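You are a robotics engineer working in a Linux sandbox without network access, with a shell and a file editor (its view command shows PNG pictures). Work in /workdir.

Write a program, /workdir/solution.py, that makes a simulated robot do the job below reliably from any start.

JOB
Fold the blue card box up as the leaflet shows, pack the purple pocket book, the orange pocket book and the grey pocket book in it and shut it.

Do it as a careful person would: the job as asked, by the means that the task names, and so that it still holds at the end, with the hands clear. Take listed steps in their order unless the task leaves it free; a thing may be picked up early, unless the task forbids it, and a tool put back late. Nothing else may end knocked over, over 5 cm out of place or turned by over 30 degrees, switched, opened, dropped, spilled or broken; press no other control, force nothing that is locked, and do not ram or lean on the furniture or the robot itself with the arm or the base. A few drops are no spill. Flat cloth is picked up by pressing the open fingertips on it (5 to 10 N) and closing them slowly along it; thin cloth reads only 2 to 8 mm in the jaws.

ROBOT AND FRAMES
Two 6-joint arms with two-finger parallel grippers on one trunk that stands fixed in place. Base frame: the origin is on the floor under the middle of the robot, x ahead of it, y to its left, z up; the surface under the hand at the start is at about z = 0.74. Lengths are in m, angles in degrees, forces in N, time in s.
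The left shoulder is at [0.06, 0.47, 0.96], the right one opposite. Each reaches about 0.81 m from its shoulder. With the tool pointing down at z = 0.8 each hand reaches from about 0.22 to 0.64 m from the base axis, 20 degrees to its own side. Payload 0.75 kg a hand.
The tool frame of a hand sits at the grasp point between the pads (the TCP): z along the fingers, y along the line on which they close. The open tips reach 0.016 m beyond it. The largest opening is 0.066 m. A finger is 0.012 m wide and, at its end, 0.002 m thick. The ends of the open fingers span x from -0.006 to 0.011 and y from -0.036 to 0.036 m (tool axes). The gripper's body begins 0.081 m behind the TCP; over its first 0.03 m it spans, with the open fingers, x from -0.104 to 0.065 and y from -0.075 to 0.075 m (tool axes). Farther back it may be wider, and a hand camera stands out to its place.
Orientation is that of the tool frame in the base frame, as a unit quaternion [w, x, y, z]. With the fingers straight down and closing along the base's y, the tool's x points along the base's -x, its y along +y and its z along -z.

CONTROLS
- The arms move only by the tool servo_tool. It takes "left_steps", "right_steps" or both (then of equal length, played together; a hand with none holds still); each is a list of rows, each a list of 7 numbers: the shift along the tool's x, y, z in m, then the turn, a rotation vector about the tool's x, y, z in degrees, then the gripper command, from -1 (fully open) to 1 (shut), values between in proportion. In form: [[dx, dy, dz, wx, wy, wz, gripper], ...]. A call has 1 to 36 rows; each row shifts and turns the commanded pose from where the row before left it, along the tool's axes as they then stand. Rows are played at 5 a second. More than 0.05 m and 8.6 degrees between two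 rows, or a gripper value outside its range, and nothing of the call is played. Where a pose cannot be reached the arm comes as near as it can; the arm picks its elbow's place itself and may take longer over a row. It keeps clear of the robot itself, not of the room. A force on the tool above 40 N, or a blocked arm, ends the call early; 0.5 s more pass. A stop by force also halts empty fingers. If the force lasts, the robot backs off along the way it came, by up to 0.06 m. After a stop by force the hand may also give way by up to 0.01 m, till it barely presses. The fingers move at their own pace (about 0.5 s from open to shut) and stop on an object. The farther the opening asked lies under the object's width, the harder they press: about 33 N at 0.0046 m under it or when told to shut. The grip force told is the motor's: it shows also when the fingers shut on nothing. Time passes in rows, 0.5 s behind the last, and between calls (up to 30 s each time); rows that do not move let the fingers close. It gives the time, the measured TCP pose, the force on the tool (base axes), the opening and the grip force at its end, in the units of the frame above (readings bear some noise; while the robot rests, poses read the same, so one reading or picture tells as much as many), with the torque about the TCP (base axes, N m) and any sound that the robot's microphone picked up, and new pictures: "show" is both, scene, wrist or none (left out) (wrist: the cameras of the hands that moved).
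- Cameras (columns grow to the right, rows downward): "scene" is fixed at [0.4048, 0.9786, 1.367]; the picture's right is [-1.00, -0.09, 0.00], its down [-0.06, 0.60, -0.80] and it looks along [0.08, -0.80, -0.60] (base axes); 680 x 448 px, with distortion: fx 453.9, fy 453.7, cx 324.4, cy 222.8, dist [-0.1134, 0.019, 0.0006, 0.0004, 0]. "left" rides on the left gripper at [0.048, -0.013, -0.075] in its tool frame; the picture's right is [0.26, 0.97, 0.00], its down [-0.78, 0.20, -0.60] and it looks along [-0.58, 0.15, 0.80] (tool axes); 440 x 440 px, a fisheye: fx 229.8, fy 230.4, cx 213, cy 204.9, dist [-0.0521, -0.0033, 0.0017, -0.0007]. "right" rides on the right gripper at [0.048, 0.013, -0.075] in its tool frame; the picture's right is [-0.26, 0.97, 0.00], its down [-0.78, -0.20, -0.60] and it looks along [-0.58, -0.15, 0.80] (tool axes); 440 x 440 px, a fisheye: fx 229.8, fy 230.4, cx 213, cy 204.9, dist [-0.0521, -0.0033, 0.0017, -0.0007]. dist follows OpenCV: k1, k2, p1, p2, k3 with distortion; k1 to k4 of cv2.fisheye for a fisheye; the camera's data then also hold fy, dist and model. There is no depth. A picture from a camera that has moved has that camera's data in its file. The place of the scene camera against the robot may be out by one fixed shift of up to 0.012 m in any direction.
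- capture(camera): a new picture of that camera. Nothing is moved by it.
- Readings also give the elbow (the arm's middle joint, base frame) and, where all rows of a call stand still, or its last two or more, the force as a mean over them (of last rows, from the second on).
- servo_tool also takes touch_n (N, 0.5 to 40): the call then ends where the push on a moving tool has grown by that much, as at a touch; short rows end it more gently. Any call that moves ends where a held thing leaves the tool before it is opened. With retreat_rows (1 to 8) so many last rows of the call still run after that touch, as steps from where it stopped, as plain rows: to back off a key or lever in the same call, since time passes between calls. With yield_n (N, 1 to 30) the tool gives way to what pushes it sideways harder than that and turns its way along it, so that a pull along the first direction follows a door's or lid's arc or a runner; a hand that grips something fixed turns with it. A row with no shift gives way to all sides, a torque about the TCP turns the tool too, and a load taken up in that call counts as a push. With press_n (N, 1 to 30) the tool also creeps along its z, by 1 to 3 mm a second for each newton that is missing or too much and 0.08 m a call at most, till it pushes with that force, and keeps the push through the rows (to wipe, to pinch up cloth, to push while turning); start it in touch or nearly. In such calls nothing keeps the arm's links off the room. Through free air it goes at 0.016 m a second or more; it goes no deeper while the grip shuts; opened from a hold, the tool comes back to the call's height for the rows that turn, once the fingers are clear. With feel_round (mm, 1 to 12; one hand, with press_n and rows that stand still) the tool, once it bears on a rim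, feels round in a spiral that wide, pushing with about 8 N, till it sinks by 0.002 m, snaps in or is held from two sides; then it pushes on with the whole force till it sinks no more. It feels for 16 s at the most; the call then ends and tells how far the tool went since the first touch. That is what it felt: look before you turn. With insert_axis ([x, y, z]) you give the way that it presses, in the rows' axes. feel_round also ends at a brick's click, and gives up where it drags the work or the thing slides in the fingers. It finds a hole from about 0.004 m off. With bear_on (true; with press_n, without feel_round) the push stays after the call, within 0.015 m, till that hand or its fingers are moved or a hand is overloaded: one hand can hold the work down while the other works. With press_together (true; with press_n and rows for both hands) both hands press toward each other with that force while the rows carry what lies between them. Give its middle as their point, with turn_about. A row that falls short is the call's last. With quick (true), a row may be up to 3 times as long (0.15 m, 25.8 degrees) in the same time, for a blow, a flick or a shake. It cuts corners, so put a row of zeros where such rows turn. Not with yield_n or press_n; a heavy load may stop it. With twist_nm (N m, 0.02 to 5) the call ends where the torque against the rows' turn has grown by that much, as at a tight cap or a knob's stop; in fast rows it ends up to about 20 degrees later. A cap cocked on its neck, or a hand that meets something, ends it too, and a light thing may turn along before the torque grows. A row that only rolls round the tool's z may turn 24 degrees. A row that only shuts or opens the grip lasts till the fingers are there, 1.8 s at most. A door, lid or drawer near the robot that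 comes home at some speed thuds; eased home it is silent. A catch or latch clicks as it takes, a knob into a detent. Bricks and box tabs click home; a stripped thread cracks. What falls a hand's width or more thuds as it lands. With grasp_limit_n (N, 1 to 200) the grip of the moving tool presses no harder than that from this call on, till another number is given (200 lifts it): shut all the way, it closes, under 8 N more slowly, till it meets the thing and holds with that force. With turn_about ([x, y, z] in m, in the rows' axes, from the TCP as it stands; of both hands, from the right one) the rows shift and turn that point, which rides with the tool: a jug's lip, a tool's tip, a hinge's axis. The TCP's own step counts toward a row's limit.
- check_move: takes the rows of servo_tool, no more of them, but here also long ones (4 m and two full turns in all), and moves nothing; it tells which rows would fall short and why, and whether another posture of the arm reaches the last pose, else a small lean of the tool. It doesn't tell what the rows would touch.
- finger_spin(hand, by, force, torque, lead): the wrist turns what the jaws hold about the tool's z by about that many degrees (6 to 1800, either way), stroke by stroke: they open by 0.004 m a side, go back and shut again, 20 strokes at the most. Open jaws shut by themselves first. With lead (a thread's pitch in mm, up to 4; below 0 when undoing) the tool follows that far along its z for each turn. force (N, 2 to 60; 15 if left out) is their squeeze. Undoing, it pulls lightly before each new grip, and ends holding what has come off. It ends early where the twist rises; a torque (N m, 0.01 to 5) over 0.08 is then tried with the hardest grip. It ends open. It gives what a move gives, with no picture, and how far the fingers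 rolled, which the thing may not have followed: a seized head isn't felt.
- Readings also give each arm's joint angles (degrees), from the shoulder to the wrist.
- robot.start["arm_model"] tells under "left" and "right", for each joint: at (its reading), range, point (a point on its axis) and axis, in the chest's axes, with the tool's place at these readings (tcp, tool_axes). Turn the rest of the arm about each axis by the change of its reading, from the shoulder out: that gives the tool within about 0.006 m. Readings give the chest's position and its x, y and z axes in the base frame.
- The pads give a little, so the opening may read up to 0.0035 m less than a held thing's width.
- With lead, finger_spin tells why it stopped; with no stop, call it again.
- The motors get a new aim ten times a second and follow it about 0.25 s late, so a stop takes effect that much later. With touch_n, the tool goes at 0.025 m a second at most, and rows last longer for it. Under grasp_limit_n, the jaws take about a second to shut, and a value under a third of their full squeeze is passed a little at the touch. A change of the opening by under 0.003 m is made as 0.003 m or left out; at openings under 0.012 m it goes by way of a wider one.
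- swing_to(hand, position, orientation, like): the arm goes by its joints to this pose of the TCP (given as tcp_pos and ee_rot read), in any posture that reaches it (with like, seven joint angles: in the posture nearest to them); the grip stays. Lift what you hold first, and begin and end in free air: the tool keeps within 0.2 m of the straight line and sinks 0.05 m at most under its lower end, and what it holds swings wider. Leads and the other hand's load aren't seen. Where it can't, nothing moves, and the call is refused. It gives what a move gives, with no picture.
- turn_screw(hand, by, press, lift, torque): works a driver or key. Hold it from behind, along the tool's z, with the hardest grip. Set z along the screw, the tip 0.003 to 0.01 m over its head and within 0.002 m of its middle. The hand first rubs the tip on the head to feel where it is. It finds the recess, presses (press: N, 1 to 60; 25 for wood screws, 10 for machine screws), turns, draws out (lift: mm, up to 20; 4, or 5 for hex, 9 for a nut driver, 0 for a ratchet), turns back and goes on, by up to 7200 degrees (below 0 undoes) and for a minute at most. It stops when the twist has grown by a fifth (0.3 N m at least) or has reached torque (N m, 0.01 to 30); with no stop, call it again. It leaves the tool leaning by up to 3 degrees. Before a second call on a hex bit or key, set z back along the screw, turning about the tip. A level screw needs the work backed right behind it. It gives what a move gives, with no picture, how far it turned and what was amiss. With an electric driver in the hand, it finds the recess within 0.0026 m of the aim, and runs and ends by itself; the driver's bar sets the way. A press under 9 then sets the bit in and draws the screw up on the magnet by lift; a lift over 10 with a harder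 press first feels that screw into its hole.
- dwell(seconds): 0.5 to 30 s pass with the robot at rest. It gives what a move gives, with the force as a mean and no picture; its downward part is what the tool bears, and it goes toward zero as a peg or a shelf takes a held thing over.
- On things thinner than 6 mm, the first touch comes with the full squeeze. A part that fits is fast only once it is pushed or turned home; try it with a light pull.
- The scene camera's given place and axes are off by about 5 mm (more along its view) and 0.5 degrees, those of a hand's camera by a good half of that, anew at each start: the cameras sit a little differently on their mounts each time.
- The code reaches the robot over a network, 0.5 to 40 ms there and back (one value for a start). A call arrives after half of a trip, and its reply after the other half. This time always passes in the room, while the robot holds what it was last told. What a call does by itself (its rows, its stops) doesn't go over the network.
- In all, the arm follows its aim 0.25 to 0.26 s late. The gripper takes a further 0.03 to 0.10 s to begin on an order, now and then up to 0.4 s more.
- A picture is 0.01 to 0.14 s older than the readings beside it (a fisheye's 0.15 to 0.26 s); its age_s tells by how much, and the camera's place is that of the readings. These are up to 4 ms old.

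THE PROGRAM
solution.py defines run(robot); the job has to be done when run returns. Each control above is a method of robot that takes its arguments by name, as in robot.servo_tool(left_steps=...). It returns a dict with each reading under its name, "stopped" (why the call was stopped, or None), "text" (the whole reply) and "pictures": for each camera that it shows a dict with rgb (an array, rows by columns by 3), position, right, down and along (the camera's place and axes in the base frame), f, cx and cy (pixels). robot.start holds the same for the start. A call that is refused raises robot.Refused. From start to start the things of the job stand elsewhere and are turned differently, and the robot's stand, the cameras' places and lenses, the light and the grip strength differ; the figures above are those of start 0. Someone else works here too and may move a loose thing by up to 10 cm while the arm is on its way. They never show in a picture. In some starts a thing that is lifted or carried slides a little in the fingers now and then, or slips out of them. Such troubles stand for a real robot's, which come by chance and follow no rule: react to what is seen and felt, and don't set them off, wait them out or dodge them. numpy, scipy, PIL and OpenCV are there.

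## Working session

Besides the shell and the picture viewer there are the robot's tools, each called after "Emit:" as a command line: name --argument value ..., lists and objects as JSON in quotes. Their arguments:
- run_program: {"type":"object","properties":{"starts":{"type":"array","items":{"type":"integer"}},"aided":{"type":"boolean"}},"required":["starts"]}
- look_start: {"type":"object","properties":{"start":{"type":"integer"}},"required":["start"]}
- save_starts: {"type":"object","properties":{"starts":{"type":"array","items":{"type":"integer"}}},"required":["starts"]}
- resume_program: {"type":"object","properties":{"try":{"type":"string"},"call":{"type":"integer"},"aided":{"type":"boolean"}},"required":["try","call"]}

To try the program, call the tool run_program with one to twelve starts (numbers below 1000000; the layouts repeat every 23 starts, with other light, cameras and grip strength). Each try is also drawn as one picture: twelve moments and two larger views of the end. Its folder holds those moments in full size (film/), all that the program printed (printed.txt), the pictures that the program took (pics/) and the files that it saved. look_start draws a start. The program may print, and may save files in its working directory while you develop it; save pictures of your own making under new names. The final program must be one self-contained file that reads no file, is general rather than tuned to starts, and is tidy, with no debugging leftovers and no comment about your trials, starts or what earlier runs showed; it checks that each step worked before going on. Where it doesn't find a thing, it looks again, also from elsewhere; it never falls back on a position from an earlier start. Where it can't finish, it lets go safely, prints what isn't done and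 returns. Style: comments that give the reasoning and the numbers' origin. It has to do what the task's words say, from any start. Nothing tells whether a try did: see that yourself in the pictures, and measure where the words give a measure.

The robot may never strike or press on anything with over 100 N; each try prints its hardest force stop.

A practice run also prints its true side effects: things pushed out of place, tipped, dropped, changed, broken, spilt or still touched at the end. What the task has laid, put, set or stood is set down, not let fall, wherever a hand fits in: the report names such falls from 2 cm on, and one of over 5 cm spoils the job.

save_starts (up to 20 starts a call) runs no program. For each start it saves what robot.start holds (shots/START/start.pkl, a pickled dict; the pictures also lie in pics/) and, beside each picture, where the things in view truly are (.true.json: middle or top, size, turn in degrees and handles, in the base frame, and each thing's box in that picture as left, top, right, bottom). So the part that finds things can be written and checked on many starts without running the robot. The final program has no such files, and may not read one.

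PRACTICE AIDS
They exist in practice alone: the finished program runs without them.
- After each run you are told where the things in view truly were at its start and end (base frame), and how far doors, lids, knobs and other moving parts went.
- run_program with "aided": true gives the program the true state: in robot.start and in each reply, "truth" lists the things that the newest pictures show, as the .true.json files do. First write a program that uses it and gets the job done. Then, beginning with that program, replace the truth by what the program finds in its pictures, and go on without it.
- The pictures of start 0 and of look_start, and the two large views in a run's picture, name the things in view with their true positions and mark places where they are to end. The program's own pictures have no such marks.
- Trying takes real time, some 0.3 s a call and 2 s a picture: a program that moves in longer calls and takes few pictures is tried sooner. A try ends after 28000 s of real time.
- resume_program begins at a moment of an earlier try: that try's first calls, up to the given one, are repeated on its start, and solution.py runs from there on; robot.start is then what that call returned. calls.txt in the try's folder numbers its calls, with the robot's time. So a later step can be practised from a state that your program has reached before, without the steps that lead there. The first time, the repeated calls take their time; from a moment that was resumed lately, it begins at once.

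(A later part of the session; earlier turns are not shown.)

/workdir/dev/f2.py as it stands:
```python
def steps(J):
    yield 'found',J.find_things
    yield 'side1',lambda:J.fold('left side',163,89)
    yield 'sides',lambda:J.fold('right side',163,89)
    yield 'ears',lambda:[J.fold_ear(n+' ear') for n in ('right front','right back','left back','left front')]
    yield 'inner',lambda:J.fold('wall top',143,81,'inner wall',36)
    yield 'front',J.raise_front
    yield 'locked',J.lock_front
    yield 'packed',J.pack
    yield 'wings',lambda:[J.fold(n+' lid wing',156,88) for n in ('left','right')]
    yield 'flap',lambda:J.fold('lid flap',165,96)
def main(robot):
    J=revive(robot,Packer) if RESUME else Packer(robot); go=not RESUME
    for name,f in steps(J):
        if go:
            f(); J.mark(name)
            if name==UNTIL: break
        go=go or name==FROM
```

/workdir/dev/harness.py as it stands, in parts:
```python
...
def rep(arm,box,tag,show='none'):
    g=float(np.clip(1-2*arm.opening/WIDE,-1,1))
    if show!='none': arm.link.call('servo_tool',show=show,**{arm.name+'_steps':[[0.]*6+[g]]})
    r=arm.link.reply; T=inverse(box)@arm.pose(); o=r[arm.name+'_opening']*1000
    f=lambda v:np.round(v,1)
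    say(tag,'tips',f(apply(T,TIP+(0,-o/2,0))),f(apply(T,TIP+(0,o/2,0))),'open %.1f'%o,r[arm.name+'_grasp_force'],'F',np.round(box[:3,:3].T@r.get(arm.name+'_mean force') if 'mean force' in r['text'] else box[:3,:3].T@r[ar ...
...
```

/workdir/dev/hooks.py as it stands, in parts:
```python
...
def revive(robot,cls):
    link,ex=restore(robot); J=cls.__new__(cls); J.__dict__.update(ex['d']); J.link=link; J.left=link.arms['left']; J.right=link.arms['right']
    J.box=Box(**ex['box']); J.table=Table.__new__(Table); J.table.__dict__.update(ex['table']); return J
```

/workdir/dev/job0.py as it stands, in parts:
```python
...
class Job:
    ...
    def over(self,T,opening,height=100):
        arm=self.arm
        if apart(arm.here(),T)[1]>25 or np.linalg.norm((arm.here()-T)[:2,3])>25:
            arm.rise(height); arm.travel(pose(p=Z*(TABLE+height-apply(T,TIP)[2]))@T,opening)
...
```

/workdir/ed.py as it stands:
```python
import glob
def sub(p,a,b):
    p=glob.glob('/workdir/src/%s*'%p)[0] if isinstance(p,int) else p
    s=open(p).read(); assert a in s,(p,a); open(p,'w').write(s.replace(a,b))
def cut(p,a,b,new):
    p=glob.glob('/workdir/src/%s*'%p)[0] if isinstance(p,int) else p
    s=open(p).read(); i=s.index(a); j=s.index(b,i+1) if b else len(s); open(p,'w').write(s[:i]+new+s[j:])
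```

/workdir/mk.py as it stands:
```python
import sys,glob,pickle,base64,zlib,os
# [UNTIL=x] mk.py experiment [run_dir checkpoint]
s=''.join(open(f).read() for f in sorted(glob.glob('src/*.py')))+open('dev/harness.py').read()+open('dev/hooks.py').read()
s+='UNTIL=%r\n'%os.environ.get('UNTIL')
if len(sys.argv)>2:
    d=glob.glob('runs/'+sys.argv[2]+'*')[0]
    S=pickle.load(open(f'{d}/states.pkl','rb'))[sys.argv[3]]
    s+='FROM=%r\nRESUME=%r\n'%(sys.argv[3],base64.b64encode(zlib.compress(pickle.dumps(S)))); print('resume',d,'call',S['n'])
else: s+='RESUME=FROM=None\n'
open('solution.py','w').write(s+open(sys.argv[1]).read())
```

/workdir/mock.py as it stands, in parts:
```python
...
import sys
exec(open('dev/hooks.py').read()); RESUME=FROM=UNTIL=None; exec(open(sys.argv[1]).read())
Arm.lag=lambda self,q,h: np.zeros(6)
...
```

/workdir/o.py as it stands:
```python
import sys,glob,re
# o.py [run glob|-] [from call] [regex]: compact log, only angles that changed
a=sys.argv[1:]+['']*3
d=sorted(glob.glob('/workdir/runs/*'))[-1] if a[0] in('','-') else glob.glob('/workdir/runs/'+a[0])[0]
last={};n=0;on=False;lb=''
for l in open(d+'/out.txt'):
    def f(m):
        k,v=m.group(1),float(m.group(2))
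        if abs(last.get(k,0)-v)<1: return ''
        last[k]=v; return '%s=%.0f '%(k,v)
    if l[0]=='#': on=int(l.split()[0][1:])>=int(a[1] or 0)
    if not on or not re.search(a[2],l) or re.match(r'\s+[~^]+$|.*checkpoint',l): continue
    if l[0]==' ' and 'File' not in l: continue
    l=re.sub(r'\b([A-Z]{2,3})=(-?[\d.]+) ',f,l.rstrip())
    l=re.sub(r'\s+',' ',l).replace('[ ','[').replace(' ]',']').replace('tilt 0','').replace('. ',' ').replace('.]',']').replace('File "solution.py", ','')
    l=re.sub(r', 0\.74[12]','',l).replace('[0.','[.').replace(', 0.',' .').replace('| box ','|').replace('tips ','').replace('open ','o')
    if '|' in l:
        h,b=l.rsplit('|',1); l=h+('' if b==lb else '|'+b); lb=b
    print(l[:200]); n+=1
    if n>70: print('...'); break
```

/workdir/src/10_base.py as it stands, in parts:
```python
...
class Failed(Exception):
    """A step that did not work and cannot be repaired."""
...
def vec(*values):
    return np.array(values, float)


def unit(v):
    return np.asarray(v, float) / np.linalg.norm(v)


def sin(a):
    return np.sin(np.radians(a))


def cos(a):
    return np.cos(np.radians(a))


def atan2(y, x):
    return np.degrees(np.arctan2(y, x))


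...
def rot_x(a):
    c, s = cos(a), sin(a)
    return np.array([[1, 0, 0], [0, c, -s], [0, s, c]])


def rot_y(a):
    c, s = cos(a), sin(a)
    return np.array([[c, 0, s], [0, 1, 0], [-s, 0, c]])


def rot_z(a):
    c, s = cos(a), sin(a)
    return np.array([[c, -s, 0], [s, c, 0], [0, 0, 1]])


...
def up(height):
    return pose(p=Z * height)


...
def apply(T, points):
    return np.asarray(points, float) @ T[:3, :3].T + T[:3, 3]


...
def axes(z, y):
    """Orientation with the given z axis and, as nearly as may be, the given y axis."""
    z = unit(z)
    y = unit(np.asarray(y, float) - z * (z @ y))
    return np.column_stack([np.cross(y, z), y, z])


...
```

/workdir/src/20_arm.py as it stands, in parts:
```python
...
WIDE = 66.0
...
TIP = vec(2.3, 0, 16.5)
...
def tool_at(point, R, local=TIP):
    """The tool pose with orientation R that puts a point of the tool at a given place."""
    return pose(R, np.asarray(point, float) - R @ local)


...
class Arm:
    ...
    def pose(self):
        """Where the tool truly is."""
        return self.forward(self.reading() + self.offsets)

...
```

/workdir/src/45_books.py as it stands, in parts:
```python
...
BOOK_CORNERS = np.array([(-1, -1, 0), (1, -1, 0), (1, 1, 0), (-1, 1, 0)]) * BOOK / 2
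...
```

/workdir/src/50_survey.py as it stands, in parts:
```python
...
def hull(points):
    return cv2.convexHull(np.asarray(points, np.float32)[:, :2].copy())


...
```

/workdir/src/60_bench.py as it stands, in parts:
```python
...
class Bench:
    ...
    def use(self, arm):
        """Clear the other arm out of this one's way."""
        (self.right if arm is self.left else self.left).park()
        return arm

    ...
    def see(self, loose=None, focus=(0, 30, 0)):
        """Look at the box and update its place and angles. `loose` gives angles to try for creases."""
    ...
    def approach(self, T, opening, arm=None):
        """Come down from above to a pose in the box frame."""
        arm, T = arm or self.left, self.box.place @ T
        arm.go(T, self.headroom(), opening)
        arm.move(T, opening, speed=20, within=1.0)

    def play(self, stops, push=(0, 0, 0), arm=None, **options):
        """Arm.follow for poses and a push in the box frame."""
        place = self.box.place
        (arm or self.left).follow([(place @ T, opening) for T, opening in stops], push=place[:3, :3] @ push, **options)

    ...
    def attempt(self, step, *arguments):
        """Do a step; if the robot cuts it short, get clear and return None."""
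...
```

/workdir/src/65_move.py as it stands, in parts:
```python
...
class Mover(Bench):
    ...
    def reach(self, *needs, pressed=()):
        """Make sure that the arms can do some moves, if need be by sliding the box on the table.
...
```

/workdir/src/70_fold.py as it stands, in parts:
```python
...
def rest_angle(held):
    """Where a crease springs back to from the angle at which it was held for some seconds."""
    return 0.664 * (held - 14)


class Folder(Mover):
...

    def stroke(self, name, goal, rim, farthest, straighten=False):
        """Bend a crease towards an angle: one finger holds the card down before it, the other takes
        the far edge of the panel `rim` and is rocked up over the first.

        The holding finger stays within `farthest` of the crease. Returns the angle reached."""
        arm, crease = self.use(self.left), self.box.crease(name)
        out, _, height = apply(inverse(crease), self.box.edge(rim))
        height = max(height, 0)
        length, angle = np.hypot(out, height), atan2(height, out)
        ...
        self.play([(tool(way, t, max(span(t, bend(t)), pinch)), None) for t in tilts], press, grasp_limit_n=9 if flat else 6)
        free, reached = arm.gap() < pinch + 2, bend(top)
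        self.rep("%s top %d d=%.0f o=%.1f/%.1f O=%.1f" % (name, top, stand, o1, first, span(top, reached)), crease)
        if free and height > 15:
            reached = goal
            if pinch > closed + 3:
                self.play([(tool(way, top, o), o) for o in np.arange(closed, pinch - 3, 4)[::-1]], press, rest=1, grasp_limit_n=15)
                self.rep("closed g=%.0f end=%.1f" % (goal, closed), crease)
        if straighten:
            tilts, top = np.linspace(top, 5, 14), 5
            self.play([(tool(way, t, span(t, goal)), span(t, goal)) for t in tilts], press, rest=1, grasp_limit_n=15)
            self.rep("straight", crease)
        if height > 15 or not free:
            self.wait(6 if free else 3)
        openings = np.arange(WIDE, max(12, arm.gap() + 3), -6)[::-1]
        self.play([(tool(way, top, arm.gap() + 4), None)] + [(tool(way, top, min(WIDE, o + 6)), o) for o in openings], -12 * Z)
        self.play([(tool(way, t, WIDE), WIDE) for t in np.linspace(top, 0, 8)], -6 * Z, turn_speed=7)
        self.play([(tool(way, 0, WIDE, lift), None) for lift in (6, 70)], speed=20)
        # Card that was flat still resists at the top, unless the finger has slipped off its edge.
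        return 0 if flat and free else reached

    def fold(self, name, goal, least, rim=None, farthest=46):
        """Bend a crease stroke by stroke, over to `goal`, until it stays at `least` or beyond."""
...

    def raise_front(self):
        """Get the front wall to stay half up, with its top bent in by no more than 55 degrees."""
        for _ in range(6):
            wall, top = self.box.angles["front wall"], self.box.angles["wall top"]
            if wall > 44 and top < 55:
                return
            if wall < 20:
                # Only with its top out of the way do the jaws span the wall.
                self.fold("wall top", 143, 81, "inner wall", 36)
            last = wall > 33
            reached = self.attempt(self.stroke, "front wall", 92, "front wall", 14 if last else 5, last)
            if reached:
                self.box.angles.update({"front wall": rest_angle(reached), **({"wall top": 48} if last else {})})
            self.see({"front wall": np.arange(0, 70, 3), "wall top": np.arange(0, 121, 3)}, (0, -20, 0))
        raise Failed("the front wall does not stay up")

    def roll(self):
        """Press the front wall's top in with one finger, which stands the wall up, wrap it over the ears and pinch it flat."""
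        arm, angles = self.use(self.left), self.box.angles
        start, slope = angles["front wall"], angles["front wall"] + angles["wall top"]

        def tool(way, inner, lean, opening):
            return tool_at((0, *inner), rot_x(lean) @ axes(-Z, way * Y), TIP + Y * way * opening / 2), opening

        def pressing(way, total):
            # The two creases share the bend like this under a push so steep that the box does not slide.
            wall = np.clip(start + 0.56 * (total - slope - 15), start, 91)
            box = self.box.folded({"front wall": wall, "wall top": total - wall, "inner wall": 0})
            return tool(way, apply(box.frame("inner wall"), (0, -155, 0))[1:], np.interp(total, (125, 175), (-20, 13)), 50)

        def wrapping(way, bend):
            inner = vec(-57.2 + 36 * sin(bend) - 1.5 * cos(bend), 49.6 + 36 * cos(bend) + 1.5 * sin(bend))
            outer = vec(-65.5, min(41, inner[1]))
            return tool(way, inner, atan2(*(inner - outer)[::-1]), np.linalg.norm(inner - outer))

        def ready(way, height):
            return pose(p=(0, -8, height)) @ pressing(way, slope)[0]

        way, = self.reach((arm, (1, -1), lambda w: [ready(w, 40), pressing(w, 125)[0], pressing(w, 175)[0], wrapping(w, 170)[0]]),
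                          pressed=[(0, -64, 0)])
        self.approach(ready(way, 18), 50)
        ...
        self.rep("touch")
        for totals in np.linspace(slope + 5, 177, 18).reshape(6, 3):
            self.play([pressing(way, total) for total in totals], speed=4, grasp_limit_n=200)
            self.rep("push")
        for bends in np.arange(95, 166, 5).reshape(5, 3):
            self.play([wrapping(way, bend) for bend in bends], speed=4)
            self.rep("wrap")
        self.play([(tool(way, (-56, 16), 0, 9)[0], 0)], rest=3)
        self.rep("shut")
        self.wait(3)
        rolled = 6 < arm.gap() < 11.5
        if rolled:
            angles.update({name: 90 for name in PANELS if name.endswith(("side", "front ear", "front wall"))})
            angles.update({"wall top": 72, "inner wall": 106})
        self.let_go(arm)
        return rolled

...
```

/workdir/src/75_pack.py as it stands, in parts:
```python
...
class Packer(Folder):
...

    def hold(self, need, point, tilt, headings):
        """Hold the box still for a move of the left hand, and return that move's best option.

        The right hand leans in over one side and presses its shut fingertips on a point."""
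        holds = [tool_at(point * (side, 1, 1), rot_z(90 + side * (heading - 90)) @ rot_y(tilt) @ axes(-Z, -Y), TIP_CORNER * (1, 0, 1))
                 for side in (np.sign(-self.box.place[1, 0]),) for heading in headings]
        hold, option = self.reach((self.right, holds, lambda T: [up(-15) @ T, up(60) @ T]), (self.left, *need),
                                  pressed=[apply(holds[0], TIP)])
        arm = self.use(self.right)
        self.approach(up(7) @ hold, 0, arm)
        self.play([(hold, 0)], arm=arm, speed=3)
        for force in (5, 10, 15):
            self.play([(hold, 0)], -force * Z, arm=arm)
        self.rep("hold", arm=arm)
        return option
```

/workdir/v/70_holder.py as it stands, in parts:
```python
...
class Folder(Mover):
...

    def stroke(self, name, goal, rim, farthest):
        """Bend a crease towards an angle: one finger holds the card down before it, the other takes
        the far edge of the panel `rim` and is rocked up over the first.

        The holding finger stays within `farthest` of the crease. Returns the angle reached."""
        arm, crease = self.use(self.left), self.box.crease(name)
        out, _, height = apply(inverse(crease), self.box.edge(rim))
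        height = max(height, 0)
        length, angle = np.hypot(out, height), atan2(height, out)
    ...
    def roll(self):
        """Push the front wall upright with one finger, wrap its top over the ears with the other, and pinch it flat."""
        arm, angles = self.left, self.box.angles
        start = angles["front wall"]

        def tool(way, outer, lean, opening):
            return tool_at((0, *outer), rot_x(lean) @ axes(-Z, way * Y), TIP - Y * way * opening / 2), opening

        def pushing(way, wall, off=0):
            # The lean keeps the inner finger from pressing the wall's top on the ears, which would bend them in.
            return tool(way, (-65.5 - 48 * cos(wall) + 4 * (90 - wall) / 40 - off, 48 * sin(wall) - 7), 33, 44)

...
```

```bash
cd /workdir && python3 o.py
```

```text
#391 front wall top 45 d=5 o=53.2/53.1 O=49.7 [30.6 -0.7 37.6] [-4.1 -0.8 2.4] o49.4 6.6 F [17 -6 31] LS=91 RS=90 LFE=88 RFE=87 LBE=89 RBE=88 FW=51 WT=91 IW=7 |[.413 .3] -90 
#399 see 0.99 291 err [-1.1 1.3] 0.1 lbe+2 fw-2 wt+3 iw-7 RFE=86 FW=26 WT=81 |[.415 .3] -90 
#407 front wall top 45 d=5 o=46.2/48.9 O=44.0 [25.3 -1.1 31.7] [-3.7 -1 2.4] o41.2 4.7 F [15 -7 28] RFE=89 FW=76 |[.413 .299] -90 
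#415 see 0.99 220 err [-0.2 1.5] 0.4 rs+2 lbe+2 wt+6 iw-6 RFE=86 FW=41 |[.416 .299] -90 
#423 front wall top 36 d=14 o=44.8/50.5 O=37.2 [15.5 0.7 22.8] [-13.3 0.5 1.9] o35.6 0.0 F [15 -5 26] RS=89 LFE=94 RFE=94 FW=91 WT=78 |[.416 .299] -89 
#424 straight [3 0.8 3.5] [-14.7 0.8 1.8] o17.8 10.4 F [2 0 22] LFE=90 RFE=89 FW=87 WT=38 IW=2 
#432 see 0.99 226 err [-0.6 1] 0.3 rs+3 lbe+2 wt+3 iw-4 LFE=88 RFE=86 FW=49 WT=60 IW=4 |[.418 .3] -89 
#441 front wall top 27 d=14 o=37.4/44.9 O=32.4 [16.1 0.6 15.5] [-10.3 0.5 1.8] o29.8 0.0 F [13 -4 24] LFE=89 RFE=89 FW=86 |[.419 .3] -89 
#442 straight [7.2 0.8 3.1] [-10.5 0.8 1.3] o17.8 9.5 F [3 0 20] FW=80 WT=45 IW=2 |[.42 .299] -89 
#450 see 0.99 234 err [-0.7 1.1] 0.3 rs+3 lbe+2 wt+2 iw-4 LFE=88 RFE=86 FW=49 WT=60 IW=4 |[.424 .301] -89 
#458 front wall top 27 d=14 o=37.4/44.8 O=32.3 [14.5 0.1 15.3] [-11.9 0.1 1.8] o29.6 0.1 F [14 -5 23] LFE=90 RFE=89 FW=87 |[.425 .3] -89 
#459 straight [6 0.4 3] [-11.7 0.5 1.2] o17.8 9.8 F [3 1 21] FW=81 WT=45 IW=2 |[.426 .3] -89 
#467 see 0.99 211 err [-0.7 1.4] 0.4 rs+3 lbe+2 fw+3 wt-15 iw-4 LFE=88 RFE=86 FW=49 WT=60 IW=4 |[.43 .301] -89 
#470 touch [-0.8 -143.8 99.3] [-0.9 -96.3 82.1] o50.6 0.0 F [-0 1 3] 
#471 push [.3 -126.5 97] [-0.1 -79 79.6] o50.6 0.0 F [-3 -5 0] WT=65 
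#472 push [.5 -113.8 95.6] [.2 -66.3 78.2] o50.6 0.1 F [-2 -5 0] WT=72 IW=5 |[.435 .301] -89 
#473 push [.4 -102.1 86.5] [.6 -52.7 76.2] o50.4 0.1 F [2 6 -1] WT=77 |[.443 .301] -89 
#474 push [1 -91.2 73.3] [.8 -40.9 70.2] o50.4 0.0 F [3 5 -2] FW=53 WT=85 IW=6 |[.445 .301] -89 
#475 push [.6 -81 58.3] [.6 -30.7 63.1] o50.6 0.1 F [3 5 -2] FW=57 WT=92 |[.447 .301] -89 
#476 push [.4 -72.1 42.8] [.5 -22.7 53.9] o50.6 0.1 F [1 1 4] RS=90 RFE=88 FW=61 WT=101 IW=8 |[.448 .301] -89 
#477 wrap [2.7 -61.3 50.5] [2.8 -17.7 52.1] o43.6 0.1 F [-5 -11 23] LFE=96 RFE=96 FW=62 WT=94 IW=18 |[.453 .299] -89 
#478 wrap [2.7 -56 49] [2.5 -16.4 50.5] o39.6 0.1 F [-4 -4 32] LFE=105 RFE=106 FW=64 WT=85 IW=29 
#479 the left arm was stopped in row 3 (left hand): the force on the tool passed its limit at 56 N (the readings are from after the stop); the commanded pose is now the measured one
#485 see 0.98 190 err [-1.2 1.4] 0.2 lbe+2 fw+3 wt-31 iw-11 LFE=88 RFE=88 FW=50 WT=76 IW=11 |[.46 .298] -90 
#485 Traceback (most recent call last):
 line 1656, in run
 line 1720, in main
 line 1572, in lock_front
<run_path>.Failed: the front wall is not rolled
```

```bash
cd /workdir && python3 - <<'E'
from ed import *
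sub(70,"def stroke(self, name, goal, rim, farthest, straighten=False):","def stroke(self, name, goal, rim, farthest):")
cut(70,"        if straighten:","        if height > 15 or not free","")
cut(75,"    def hold(",None,"\n")
cut(70,"    def raise_front(","        self.rep(\"shut\")",'''    def raise_front(self):
        """Get the front wall to stay half up, with its top bent over."""
        for _ in range(8):
            if self.box.angles["front wall"] > 44:
                return
            if self.box.angles["front wall"] < 15:
                # Only with its top out of the way do the jaws span the wall.
                self.fold("wall top", 143, 81, "inner wall", 36)
            reached = self.attempt(self.stroke, "front wall", 95, "front wall", 5)
            if reached:
                self.box.angles["front wall"] = rest_angle(reached)
            self.see({"front wall": np.arange(0, 70, 3), "wall top": np.arange(0, 121, 3)}, (0, -20, 0))
        raise Failed("the front wall does not stay up")

    def hold(self, need, y, headings):
        """Hold the box still for a move of the left hand, and return that move's best option.

        The right hand leans in from the side and presses the back of a finger on the side wall, at `y`."""
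        holds = [tool_at((side * 106.5, y, 49.8), rot_z(90 + side * (heading - 90)) @ rot_y(56) @ axes(-Z, -side * X), TIP - (0, side * 7.6, 14))
                 for side in (1, -1) for heading in headings]
        hold, option = self.reach((self.right, holds, lambda T: [up(-15) @ T, up(60) @ T]), (self.left, *need))
        arm = self.use(self.right)
        self.approach(up(9) @ hold, 0, arm)
        self.play([(hold, 0)], arm=arm, speed=3)
        self.rep("hold", arm=arm)
        # It also bears inwards, where the ears prop the wall.
        inward = -unit(hold[:3, 3] * X)
        for share in (0.3, 0.6, 1):
            self.play([(pose(p=1.5 * share * inward) @ hold, 0)], -13 * share * Z, arm=arm)
            self.rep("hold", arm=arm)
        return option

    def roll(self):
        """Push the front wall upright with one finger, wrap its top over the ears with the other, and pinch it flat."""
        arm, angles = self.left, self.box.angles
        start = angles["front wall"]

        def tool(way, outer, lean, opening):
            return tool_at((0, *outer), rot_x(lean) @ axes(-Z, way * Y), TIP - Y * way * opening / 2), opening

        def pushing(way, wall, off=0):
            return tool(way, (-65.5 - 48 * cos(wall) - off, 48 * sin(wall) - 9), 0, WIDE)

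        def wrapping(way, bend):
            inner = vec(-57.2 + 35 * sin(bend) - 1.5 * cos(bend), 49.6 + 35 * cos(bend) + 1.5 * sin(bend))
            outer = vec(-64.2, min(41, inner[1]))
            return tool(way, outer, atan2(*(inner - outer)[::-1]), np.linalg.norm(inner - outer))

        way = self.hold(((1, -1), lambda w: [up(80) @ pushing(w, start, 7)[0], pushing(w, start, 7)[0], wrapping(w, 65)[0], wrapping(w, 170)[0]]),
                        25, (-30, -10, 15))
        self.approach(up(55) @ pushing(way, start, 7)[0], WIDE)
        self.play([pushing(way, start, 7)], speed=10)
        self.rep("touch")
        for walls in np.linspace(start, 91, 9).reshape(3, 3):
            self.play([pushing(way, wall) for wall in walls], speed=4, grasp_limit_n=200)
            self.rep("push")
        # The jaws are quicker than the arm, so they follow it a row later.
        self.play([(tool(way, (-64.5, 41), 28, opening)[0], min(WIDE, opening + 3.5)) for opening in np.linspace(WIDE, 45, 7)], turn_speed=3)
        self.rep("over")
        for bends in np.arange(65, 166, 5).reshape(7, 3):
            self.play([wrapping(way, bend) for bend in bends], speed=4)
            self.rep("wrap")
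        self.play([(tool(way, (-65.2, 16), 0, 9)[0], 0)], rest=3)
''')
sub(70,"        arm, angles = self.left, self.box.angles\n        start = angles[\"front wall\"]","        arm, start = self.left, self.box.angles[\"front wall\"]")
sub(70,"            angles.update({name: 90","            self.box.angles.update({name: 90")
sub(70,"            angles.update({\"wall top\": 72","            self.box.angles.update({\"wall top\": 72")
sub('dev/hooks.py',"; return J","\n    if J.books and not hasattr(J.table,'v2'): J.table.firm=hull(np.vstack([J.table.firm[:,0]]+[apply(B,BOOK_CORNERS)[:,:2] for B in J.books.values()]))\n    return J")
E
UNTIL=locked python3 mk.py dev/f2.py 065 front; (python3 mock.py dev/f2.py > v/mock.txt &)
```

```text
resume runs/065_start2 call 424
```

Emit:
resume_program --try "065_start2" --call 424 --aided true

```text
start 2: the program ran to its end; ended at 860 s after 46 calls; force stops 1, the hardest at 54 N; side effects: none; picture: runs/067_start2/film.png
truly, at the start (base frame, m): blue card box middle [0.442, 0.254, 0.741], turned -82.0 degrees; purple pocket book middle [0.52, 0.003, 0.748], turned 72.0 degrees; blue card box inside top [0.443, 0.254, 0.743], turned -82.0 degrees; orange pocket book middle [0.408, -0.166, 0.748], turned 148.0 degrees; grey pocket book middle [0.356, 0.0, 0.748], turned -76.0 degrees; letter i block middle [0.285, -0.087, 0.752], turned -82.0 degrees; blue card box right front ear middle [0.371, 0.112, 0.741], turned to -0.0 degrees (shut 90.0, open 0.0); blue card box right side middle [0.46, 0.125, 0.741], turned to 0.0 degrees (shut 90.0, open 0.0); blue card box wall top middle [0.327, 0.238, 0.741], turned to -0.0 degrees (shut 90.0, open 0.0); blue card box front wall middle [0.354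, 0.242, 0.741], turned to -0.0 degrees (shut 90.0, open 0.0); blue card box inner wall middle [0.301, 0.234, 0.741], turned to -0.0 degrees (shut 90.0, open 0.0); blue card box left front ear middle [0.335, 0.371, 0.741], turned to -0.0 degrees (shut 90.0, open 0.0); letter r block middle [0.523, -0.24, 0.752], turned -90.0 degrees; blue card box right back ear middle [0.547, 0.137, 0.741], turned to 0.0 degrees (shut 90.0, open 0.0); blue card box left side middle [0.424, 0.384, 0.741], turned to 0.0 degrees (shut 90.0, open 0.0); blue card box back wall middle [0.529, 0.266, 0.741], turned to -0.0 degrees (shut 90.0, open 0.0)
truly, at the end (base frame, m): blue card box middle [0.406, 0.236, 0.742], turned -92.0 degrees; purple pocket book middle [0.52, 0.003, 0.748], turned 72.0 degrees; blue card box inside top [0.407, 0.236, 0.743], turned -92.0 degrees; orange pocket book middle [0.408, -0.166, 0.748], turned 148.0 degrees; grey pocket book middle [0.356, 0.0, 0.748], turned -76.0 degrees; blue card box inner wall middle [0.334, 0.238, 0.799], turned to 7.1 degrees (shut 90.0, open 0.0); blue card box wall top middle [0.314, 0.239, 0.782], turned to 81.4 degrees (shut 90.0, open 0.0); blue card box front wall middle [0.326, 0.238, 0.76], turned to 51.4 degrees (shut 90.0, open 0.0); blue card box right side middle [0.402, 0.129, 0.766], turned to 89.0 degrees (shut 90.0, open 0.0); blue card box left side middle [0.409, 0.342, 0.766], turned to 90.7 degrees (shut 90.0, open 0.0); blue card box right back ear middle [0.465, 0.154, 0.766], turned to 87.7 degrees (shut 90.0, open 0.0); blue card box left back ear middle [0.469, 0.313, 0.765], turned to 89.1 degrees (shut 90.0, open 0.0); blue card box back wall middle [0.494, 0.233, 0.741], turned to -0.0 degrees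 (shut 90.0, open 0.0); blue card box lid middle [0.577, 0.231, 0.741], turned to 0.0 degrees (shut 90.0, open 0.0); blue card box right lid wing middle [0.576, 0.111, 0.742], turned to 0.8 degrees (shut 90.0, open 0.0); blue card box left lid wing middle [0.583, 0.35, 0.742], turned to 0.4 degrees (shut 90.0, open 0.0)
truly, parts that move: blue card box right front ear turns from 90 (shut) to 0 (open) degrees: -0 at the start, -0 to 91.6 on the way, 86.5 at the end; blue card box right side turns from 90 (shut) to 0 (open) degrees: 0 at the start, 0 to 92 on the way, 89 at the end; blue card box wall top turns from 90 (shut) to 0 (open) degrees: -0 at the start, -0 to 95.4 on the way, 81.4 at the end; blue card box front wall turns from 90 (shut) to 0 (open) degrees: -0 at the start, -0 to 90.6 on the way, 51.4 at the end; blue card box inner wall turns from 90 (shut) to 0 (open) degrees: -0 at the start, -0 to 18.6 on the way, 7.1 at the end; blue card box left front ear turns from 90 (shut) to 0 (open) degrees: -0 at the start, -0 to 93 on the way, 88.1 at the end; blue card box right back ear turns from 90 (shut) to 0 (open) degrees: 0 at the start, 0 to 88 on the way, 87.7 at the end; blue card box left side turns from 90 (shut) to 0 (open) degrees: 0 at the start, 0 to 91.2 on the way, 90.7 at the end
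EXC
```

```bash
cd /workdir && python3 o.py; sed 's/rig //g;s/lef //g;s/pac.*fla//' v/mock.txt
```

```text
#424 slide [379.2 239.7] -89
#437 see 0.99 146 err [-0.2 2.8] 0.5 rs+3 lbe+2 wt+9 iw-6 LS=91 RS=89 LFE=88 RFE=86 LBE=89 RBE=88 FW=49 WT=77 IW=6 |[.379 .241] -89 
#443 hold [91.1 27.6 48.3] [91.1 27.6 48.3] o0.0 23.1 F [5 -4 4] 
#444 hold [90.8 27.7 48.2] [90.8 27.7 48.2] o0.0 23.5 F [5 -7 8] 
#445 hold [90.1 27.5 48.1] [90.1 27.5 48.1] o0.0 23.5 F [2 -2 10] RS=90 RFE=87 
#446 hold [89.7 27.5 47.9] [89.7 27.5 47.9] o0.0 23.5 F [3 -4 15] 
#450 touch [1.1 -106.3 27] [1 -40.3 27.1] o66.0 0.0 F [2 2 3] 
#451 push [1.7 -92.3 31.9] [2.2 -26.3 31.8] o66.0 0.0 F [-2 -3 -4] RFE=88 FW=56 
#452 push [1.9 -81.5 36.6] [2.3 -15.5 36.5] o66.0 0.0 F [-4 -6 2] FW=71 
#453 push [2.4 -69.6 38.3] [2.9 -3.6 38.3] o66.0 0.1 F [-3 -6 3] LFE=89 RFE=89 FW=85 
#454 over [1 -74.4 37] [1.7 -27.4 61.1] o52.8 19.7 F [-1 -3 1] RS=92 LFE=88 FW=65 WT=93 IW=8 |[.386 .241 .744] -91 tilt 2
#455 wrap [.8 -66.9 41.5] [1.4 -27.9 59.7] o43.0 0.8 F [1 0 0] FW=76 WT=89 IW=6 |[.387 .242 .745] -92 tilt 2
#456 wrap [5.3 -62.3 43.5] [5.6 -20.8 54.1] o42.8 0.8 F [-3 -4 1] FW=71 WT=94 |[.398 .237] -92 
#457 wrap [6.3 -60.9 47.9] [6.6 -18.8 50.1] o42.2 0.1 F [-5 -7 14] LFE=90 WT=93 IW=16 |[.4 .237] -92 
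#458 wrap [6.6 -57.4 48] [6.7 -18.7 49.3] o38.8 0.1 F [-6 -5 29] LFE=92 WT=91 IW=19 
#459 the left arm was stopped in row 3 (left hand): the force on the tool passed its limit at 54 N (the readings are from after the stop); the commanded pose is now the measured one
#470 see 0.99 207 err [-0.3 2.3] 0.5 rs+2 lbe+2 wt+5 iw-7 RS=89 LFE=88 FW=51 WT=81 IW=7 |[.406 .236] -92 
#470 Traceback (most recent call last):
 line 1649, in run
 line 1715, in main
 line 1580, in lock_front
<run_path>.Failed: the front wall is not rolled

0 1043s c5 >433,387,-79 ear cal cal cal >372,246,-89 cal  
1 993s c3 >406,340,-109 ear >358,248,-89 loc cal cal car cal cal cal  l:limit@fold_ear/turn_ear/play 
2 956s c3 >444,246,-72 ear >384,201,-72 loc cal car cal cal  l:limit@fold/stroke/approach/move l:limit@fold/stroke/play 
3 964s c3 ear >426,223,-95 loc cal cal car cal  
4 1015s c4 ear >400,149,-64 loc cal cal car cal car cal  
5 989s c4 >379,406,-99 ear >411,399,-109 cal >363,247,-89 loc cal cal car cal  l:limit@fold_ear/turn_ear/play 
6 966s c4 >391,379,-63 >396,372,-53 ear >401,254,-93 cal  
7 1028s c4 >384,176,-82 ear >395,152,-52 >390,145,-62 loc car cal car cal cal  
8 1040s c5 >445,78,46 >474,124,86 >488,145,76 >431,142,26 ear >385,153,6 >345,76,-44 loc car car car  
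9 1013s c4 ear >380,198,-70 loc cal car cal car cal  l:limit@fold/stroke/approach/move l:limit@fold/stroke/play 
10 552s c3 >501,305,73 ear >457,313,43 fro FAILED the box cannot be brought within reach lock_front/attempt/roll/hold/reach
11 963s c3 >366,340,-97 >386,357,-117 ear >355,210,-67 loc cal cal car cal  l:limit@fold_ear/turn_ear/play 
12 1009s c4 >364,143,-82 ear >389,119,-52 loc car cal car car cal  
13 966s c3 >463,329,-85 ear >405,200,-75 loc cal cal car cal  
14 984s c3 ear >442,303,93 >442,258,93 loc cal car cal car cal  l:limit@fold_ear/turn_ear/play 
15 988s c4 ear >407,317,-68 >373,244,-88 loc car cal cal cal cal  
16 924s c3 >432,290,-61 ear >353,223,-71 loc cal cal car cal  
17 947s c3 >418,381,-101 ear >357,282,-91 loc cal car cal cal  l:limit@fold_ear/turn_ear/play 
18 998s c3 ear >360,241,-85 cal cal  l:limit@fold_ear/turn_ear/play 
19 1043s c4 >390,141,-78 >374,180,-88 ear >397,155,-58 loc car cal car cal car cal  
20 996s c4 >430,262,-74 ear >400,202,-74 car cal  
21 570s c3 >501,326,97 >485,324,77 ear >486,311,97 fro FAILED the box cannot be brought within reach lock_front/attempt/roll/hold/reach
22 1036s c4 >398,176,-76 ear cal car cal  
```

```bash
cd /workdir && python3 - <<'E'
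from ed import *
sub(70,"25, (-30, -10, 15))","25, (-30, -10, 15, 35, 55))")
cut(70,"        for walls in np.linspace(start, 91","        self.rep(\"shut\")",'''        # Upright, the wall pushes back with about 6 N.
        for share, walls in enumerate(np.linspace(start, 91, 9).reshape(3, 3), 1):
            self.play([pushing(way, wall) for wall in walls], 2.3 * share * Y, speed=4, grasp_limit_n=200)
            self.rep("push")
        self.play([tool(way, (-64.5, 41), 31, WIDE)], 7 * Y, turn_speed=3)
        self.rep("lean")
        # The jaws are quicker than the arm, so they follow it a row later.
        self.play([(tool(way, (-64.5, 41), 31, opening)[0], min(WIDE, opening + 3.5)) for opening in np.linspace(WIDE, 45, 7)], 7 * Y)
        self.rep("over")
        for bends in np.arange(65, 166, 5).reshape(7, 3):
            self.play([wrapping(way, bend) for bend in bends], 6 * Y - 3 * Z * (bends[0] > 80), speed=4)
            self.rep("wrap")
        self.play([(tool(way, (-65.2, 16), 0, 9)[0], 0)], rest=3)
''')
E
UNTIL=locked python3 mk.py dev/f2.py 065 front
```

```text
resume runs/065_start2 call 424
```

Emit:
resume_program --try "065_start2" --call 424 --aided true

```text
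start 2: the program ran to its end; ended at 871 s after 53 calls; force stops 0; side effects: none; picture: runs/068_start2/film.png
truly, at the start (base frame, m): blue card box middle [0.442, 0.254, 0.741], turned -82.0 degrees; purple pocket book middle [0.52, 0.003, 0.748], turned 72.0 degrees; blue card box inside top [0.443, 0.254, 0.743], turned -82.0 degrees; orange pocket book middle [0.408, -0.166, 0.748], turned 148.0 degrees; grey pocket book middle [0.356, 0.0, 0.748], turned -76.0 degrees; letter i block middle [0.285, -0.087, 0.752], turned -82.0 degrees; blue card box right front ear middle [0.371, 0.112, 0.741], turned to -0.0 degrees (shut 90.0, open 0.0); blue card box right side middle [0.46, 0.125, 0.741], turned to 0.0 degrees (shut 90.0, open 0.0); blue card box wall top middle [0.327, 0.238, 0.741], turned to -0.0 degrees (shut 90.0, open 0.0); blue card box front wall middle [0.354, 0.242, 0.741], turned to -0.0 degrees (shut 90.0, open 0.0); blue card box inner wall middle [0.301, 0.234, 0.741], turned to -0.0 degrees (shut 90.0, open 0.0); blue card box left front ear middle [0.335, 0.371, 0.741], turned to -0.0 degrees (shut 90.0, open 0.0); letter r block middle [0.523, -0.24, 0.752], turned -90.0 degrees; blue card box right back ear middle [0.547, 0.137, 0.741], turned to 0.0 degrees (shut 90.0, open 0.0); blue card box left side middle [0.424, 0.384, 0.741], turned to 0.0 degrees (shut 90.0, open 0.0); blue card box back wall middle [0.529, 0.266, 0.741], turned to -0.0 degrees (shut 90.0, open 0.0)
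truly, at the end (base frame, m): blue card box middle [0.38, 0.242, 0.742], turned -91.0 degrees; purple pocket book middle [0.52, 0.003, 0.748], turned 72.0 degrees; blue card box inside top [0.381, 0.242, 0.743], turned -91.0 degrees; orange pocket book middle [0.408, -0.166, 0.748], turned 148.0 degrees; grey pocket book middle [0.356, 0.0, 0.748], turned -76.0 degrees; blue card box inner wall middle [0.313, 0.243, 0.79], turned to 32.7 degrees (shut 90.0, open 0.0); blue card box wall top middle [0.288, 0.243, 0.782], turned to 80.7 degrees (shut 90.0, open 0.0); blue card box front wall middle [0.301, 0.243, 0.761], turned to 51.9 degrees (shut 90.0, open 0.0); blue card box right back ear middle [0.44, 0.161, 0.766], turned to 87.8 degrees (shut 90.0, open 0.0); blue card box right side middle [0.378, 0.134, 0.766], turned to 87.9 degrees (shut 90.0, open 0.0); blue card box left back ear middle [0.442, 0.32, 0.765], turned to 89.2 degrees (shut 90.0, open 0.0); blue card box left side middle [0.381, 0.348, 0.766], turned to 90.9 degrees (shut 90.0, open 0.0); blue card box back wall middle [0.468, 0.241, 0.742], turned to 0.0 degrees (shut 90.0, open 0.0); blue card box lid middle [0.551, 0.24, 0.742], turned to -0.0 degrees (shut 90.0, open 0.0); blue card box right lid wing middle [0.552, 0.12, 0.742], turned to 1.0 degrees (shut 90.0, open 0.0); blue card box left lid wing middle [0.555, 0.359, 0.742], turned to 0.4 degrees (shut 90.0, open 0.0)
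truly, parts that move: blue card box right front ear turns from 90 (shut) to 0 (open) degrees: -0 at the start, -0 to 91.8 on the way, 86.1 at the end; blue card box right side turns from 90 (shut) to 0 (open) degrees: 0 at the start, 0 to 92 on the way, 87.9 at the end; blue card box wall top turns from 90 (shut) to 0 (open) degrees: -0 at the start, -0 to 98.5 on the way, 80.7 at the end; blue card box front wall turns from 90 (shut) to 0 (open) degrees: -0 at the start, -0 to 90.5 on the way, 51.9 at the end; blue card box inner wall turns from 90 (shut) to 0 (open) degrees: -0 at the start, -0 to 61.9 on the way, 32.7 at the end; blue card box left front ear turns from 90 (shut) to 0 (open) degrees: -0 at the start, -0 to 90 on the way, 88.1 at the end; blue card box right back ear turns from 90 (shut) to 0 (open) degrees: 0 at the start, 0 to 87.8 on the way, 87.8 at the end; blue card box left side turns from 90 (shut) to 0 (open) degrees: 0 at the start, 0 to 91 on the way, 90.9 at the end
EXC
```

```bash
cd /workdir && python3 o.py
```

```text
#424 slide [379.2 239.7] -89
#438 see 0.99 148 err [-0.2 2.2] 0.4 rs+3 lbe+2 wt+9 iw-6 LS=91 RS=89 LFE=88 RFE=86 LBE=89 RBE=88 FW=49 WT=77 IW=6 |[.379 .24] -89 
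#446 hold [90.7 28.4 48.5] [90.7 28.4 48.5] o0.0 23.0 F [5 -3 3] 
#447 hold [90.8 28.5 48.1] [90.8 28.5 48.1] o0.0 23.2 F [5 -4 8] 
#448 hold [90 28.5 48.3] [90 28.5 48.3] o0.0 23.8 F [5 -4 11] RS=90 
#449 hold [89.3 28.6 48] [89.3 28.6 48] o0.0 23.4 F [-2 1 12] RS=91 RFE=88 
#455 touch [.1 -104.2 27.5] [-0.1 -38.2 27.6] o66.0 0.0 F [1 1 2] 
#456 push [1.2 -89.4 33.4] [1.5 -23.4 33.9] o66.0 0.1 F [-1 -2 -4] FW=60 
#457 push [1.5 -75.3 38.6] [1.6 -9.3 39.3] o66.0 0.0 F [-4 -6 1] LFE=89 RFE=89 FW=78 
#458 push [-1.1 -60.2 39.8] [-0.5 5.8 40.5] o66.0 0.1 F [-5 -9 2] FW=90 |[.383 .241] -91 
#459 lean [-0.3 -62.2 43] [-1 -5.5 76.9] o66.0 0.0 F [3 1 -5] RS=92 FW=83 |[.387 .241 .745] -92 tilt 2
#460 over [-2.8 -61.9 42.8] [-3.2 -20.1 67.9] o48.8 0.6 F [-0 -0 1] FW=79 |[.39 .242 .745] -94 tilt 2
#461 wrap [-0.9 -61.7 43.5] [-0.7 -20.1 63.3] o46.0 1.4 F [-2 -2 -4] RS=91 WT=80 |[.39 .243 .744] -94 tilt 1
#462 wrap [.2 -59.3 43.9] [.5 -17.4 54.4] o43.2 0.8 F [-4 -5 1] RS=89 FW=84 WT=84 RW=1 |[.39 .243] -94 
#463 wrap [1.3 -57.5 43.4] [1.6 -16.7 45] o40.8 2.3 F [-3 -5 2] RFE=92 FW=86 WT=92 IW=11 |[.39 .242] -94 
#464 wrap [1.5 -56.9 37.9] [1.6 -18.5 38.7] o38.4 1.4 F [-1 0 9] RS=91 WT=95 IW=18 |[.39 .242] -95 
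#465 wrap [1.9 -55.4 31.1] [1.7 -22.4 32] o33.0 0.9 F [0 1 12] FW=89 WT=98 IW=29 |[.391 .242] -95 
#466 wrap [2 -55.1 25.7] [1.7 -28.3 26.3] o26.8 2.7 F [-0 1 9] RFE=91 IW=46 
#467 wrap [1.8 -54.5 23.2] [1.7 -34.7 23.6] o19.8 12.6 F [-1 3 17] RFE=90 IW=60 
#468 shut [2.7 -59.9 23.2] [2.7 -41.3 23.6] o18.6 27.2 F [5 9 3] IW=61 |[.385 .242] -93 
#477 see 1.00 202 err [-0.8 1.8] 0.4 rs+3 lbe+2 wt+5 iw-33 RS=88 FW=52 WT=81 IW=33 |[.38 .242] -91 
#477 Traceback (most recent call last):
 line 1652, in run
 line 1718, in main
 line 1583, in lock_front
<run_path>.Failed: the front wall is not rolled
```

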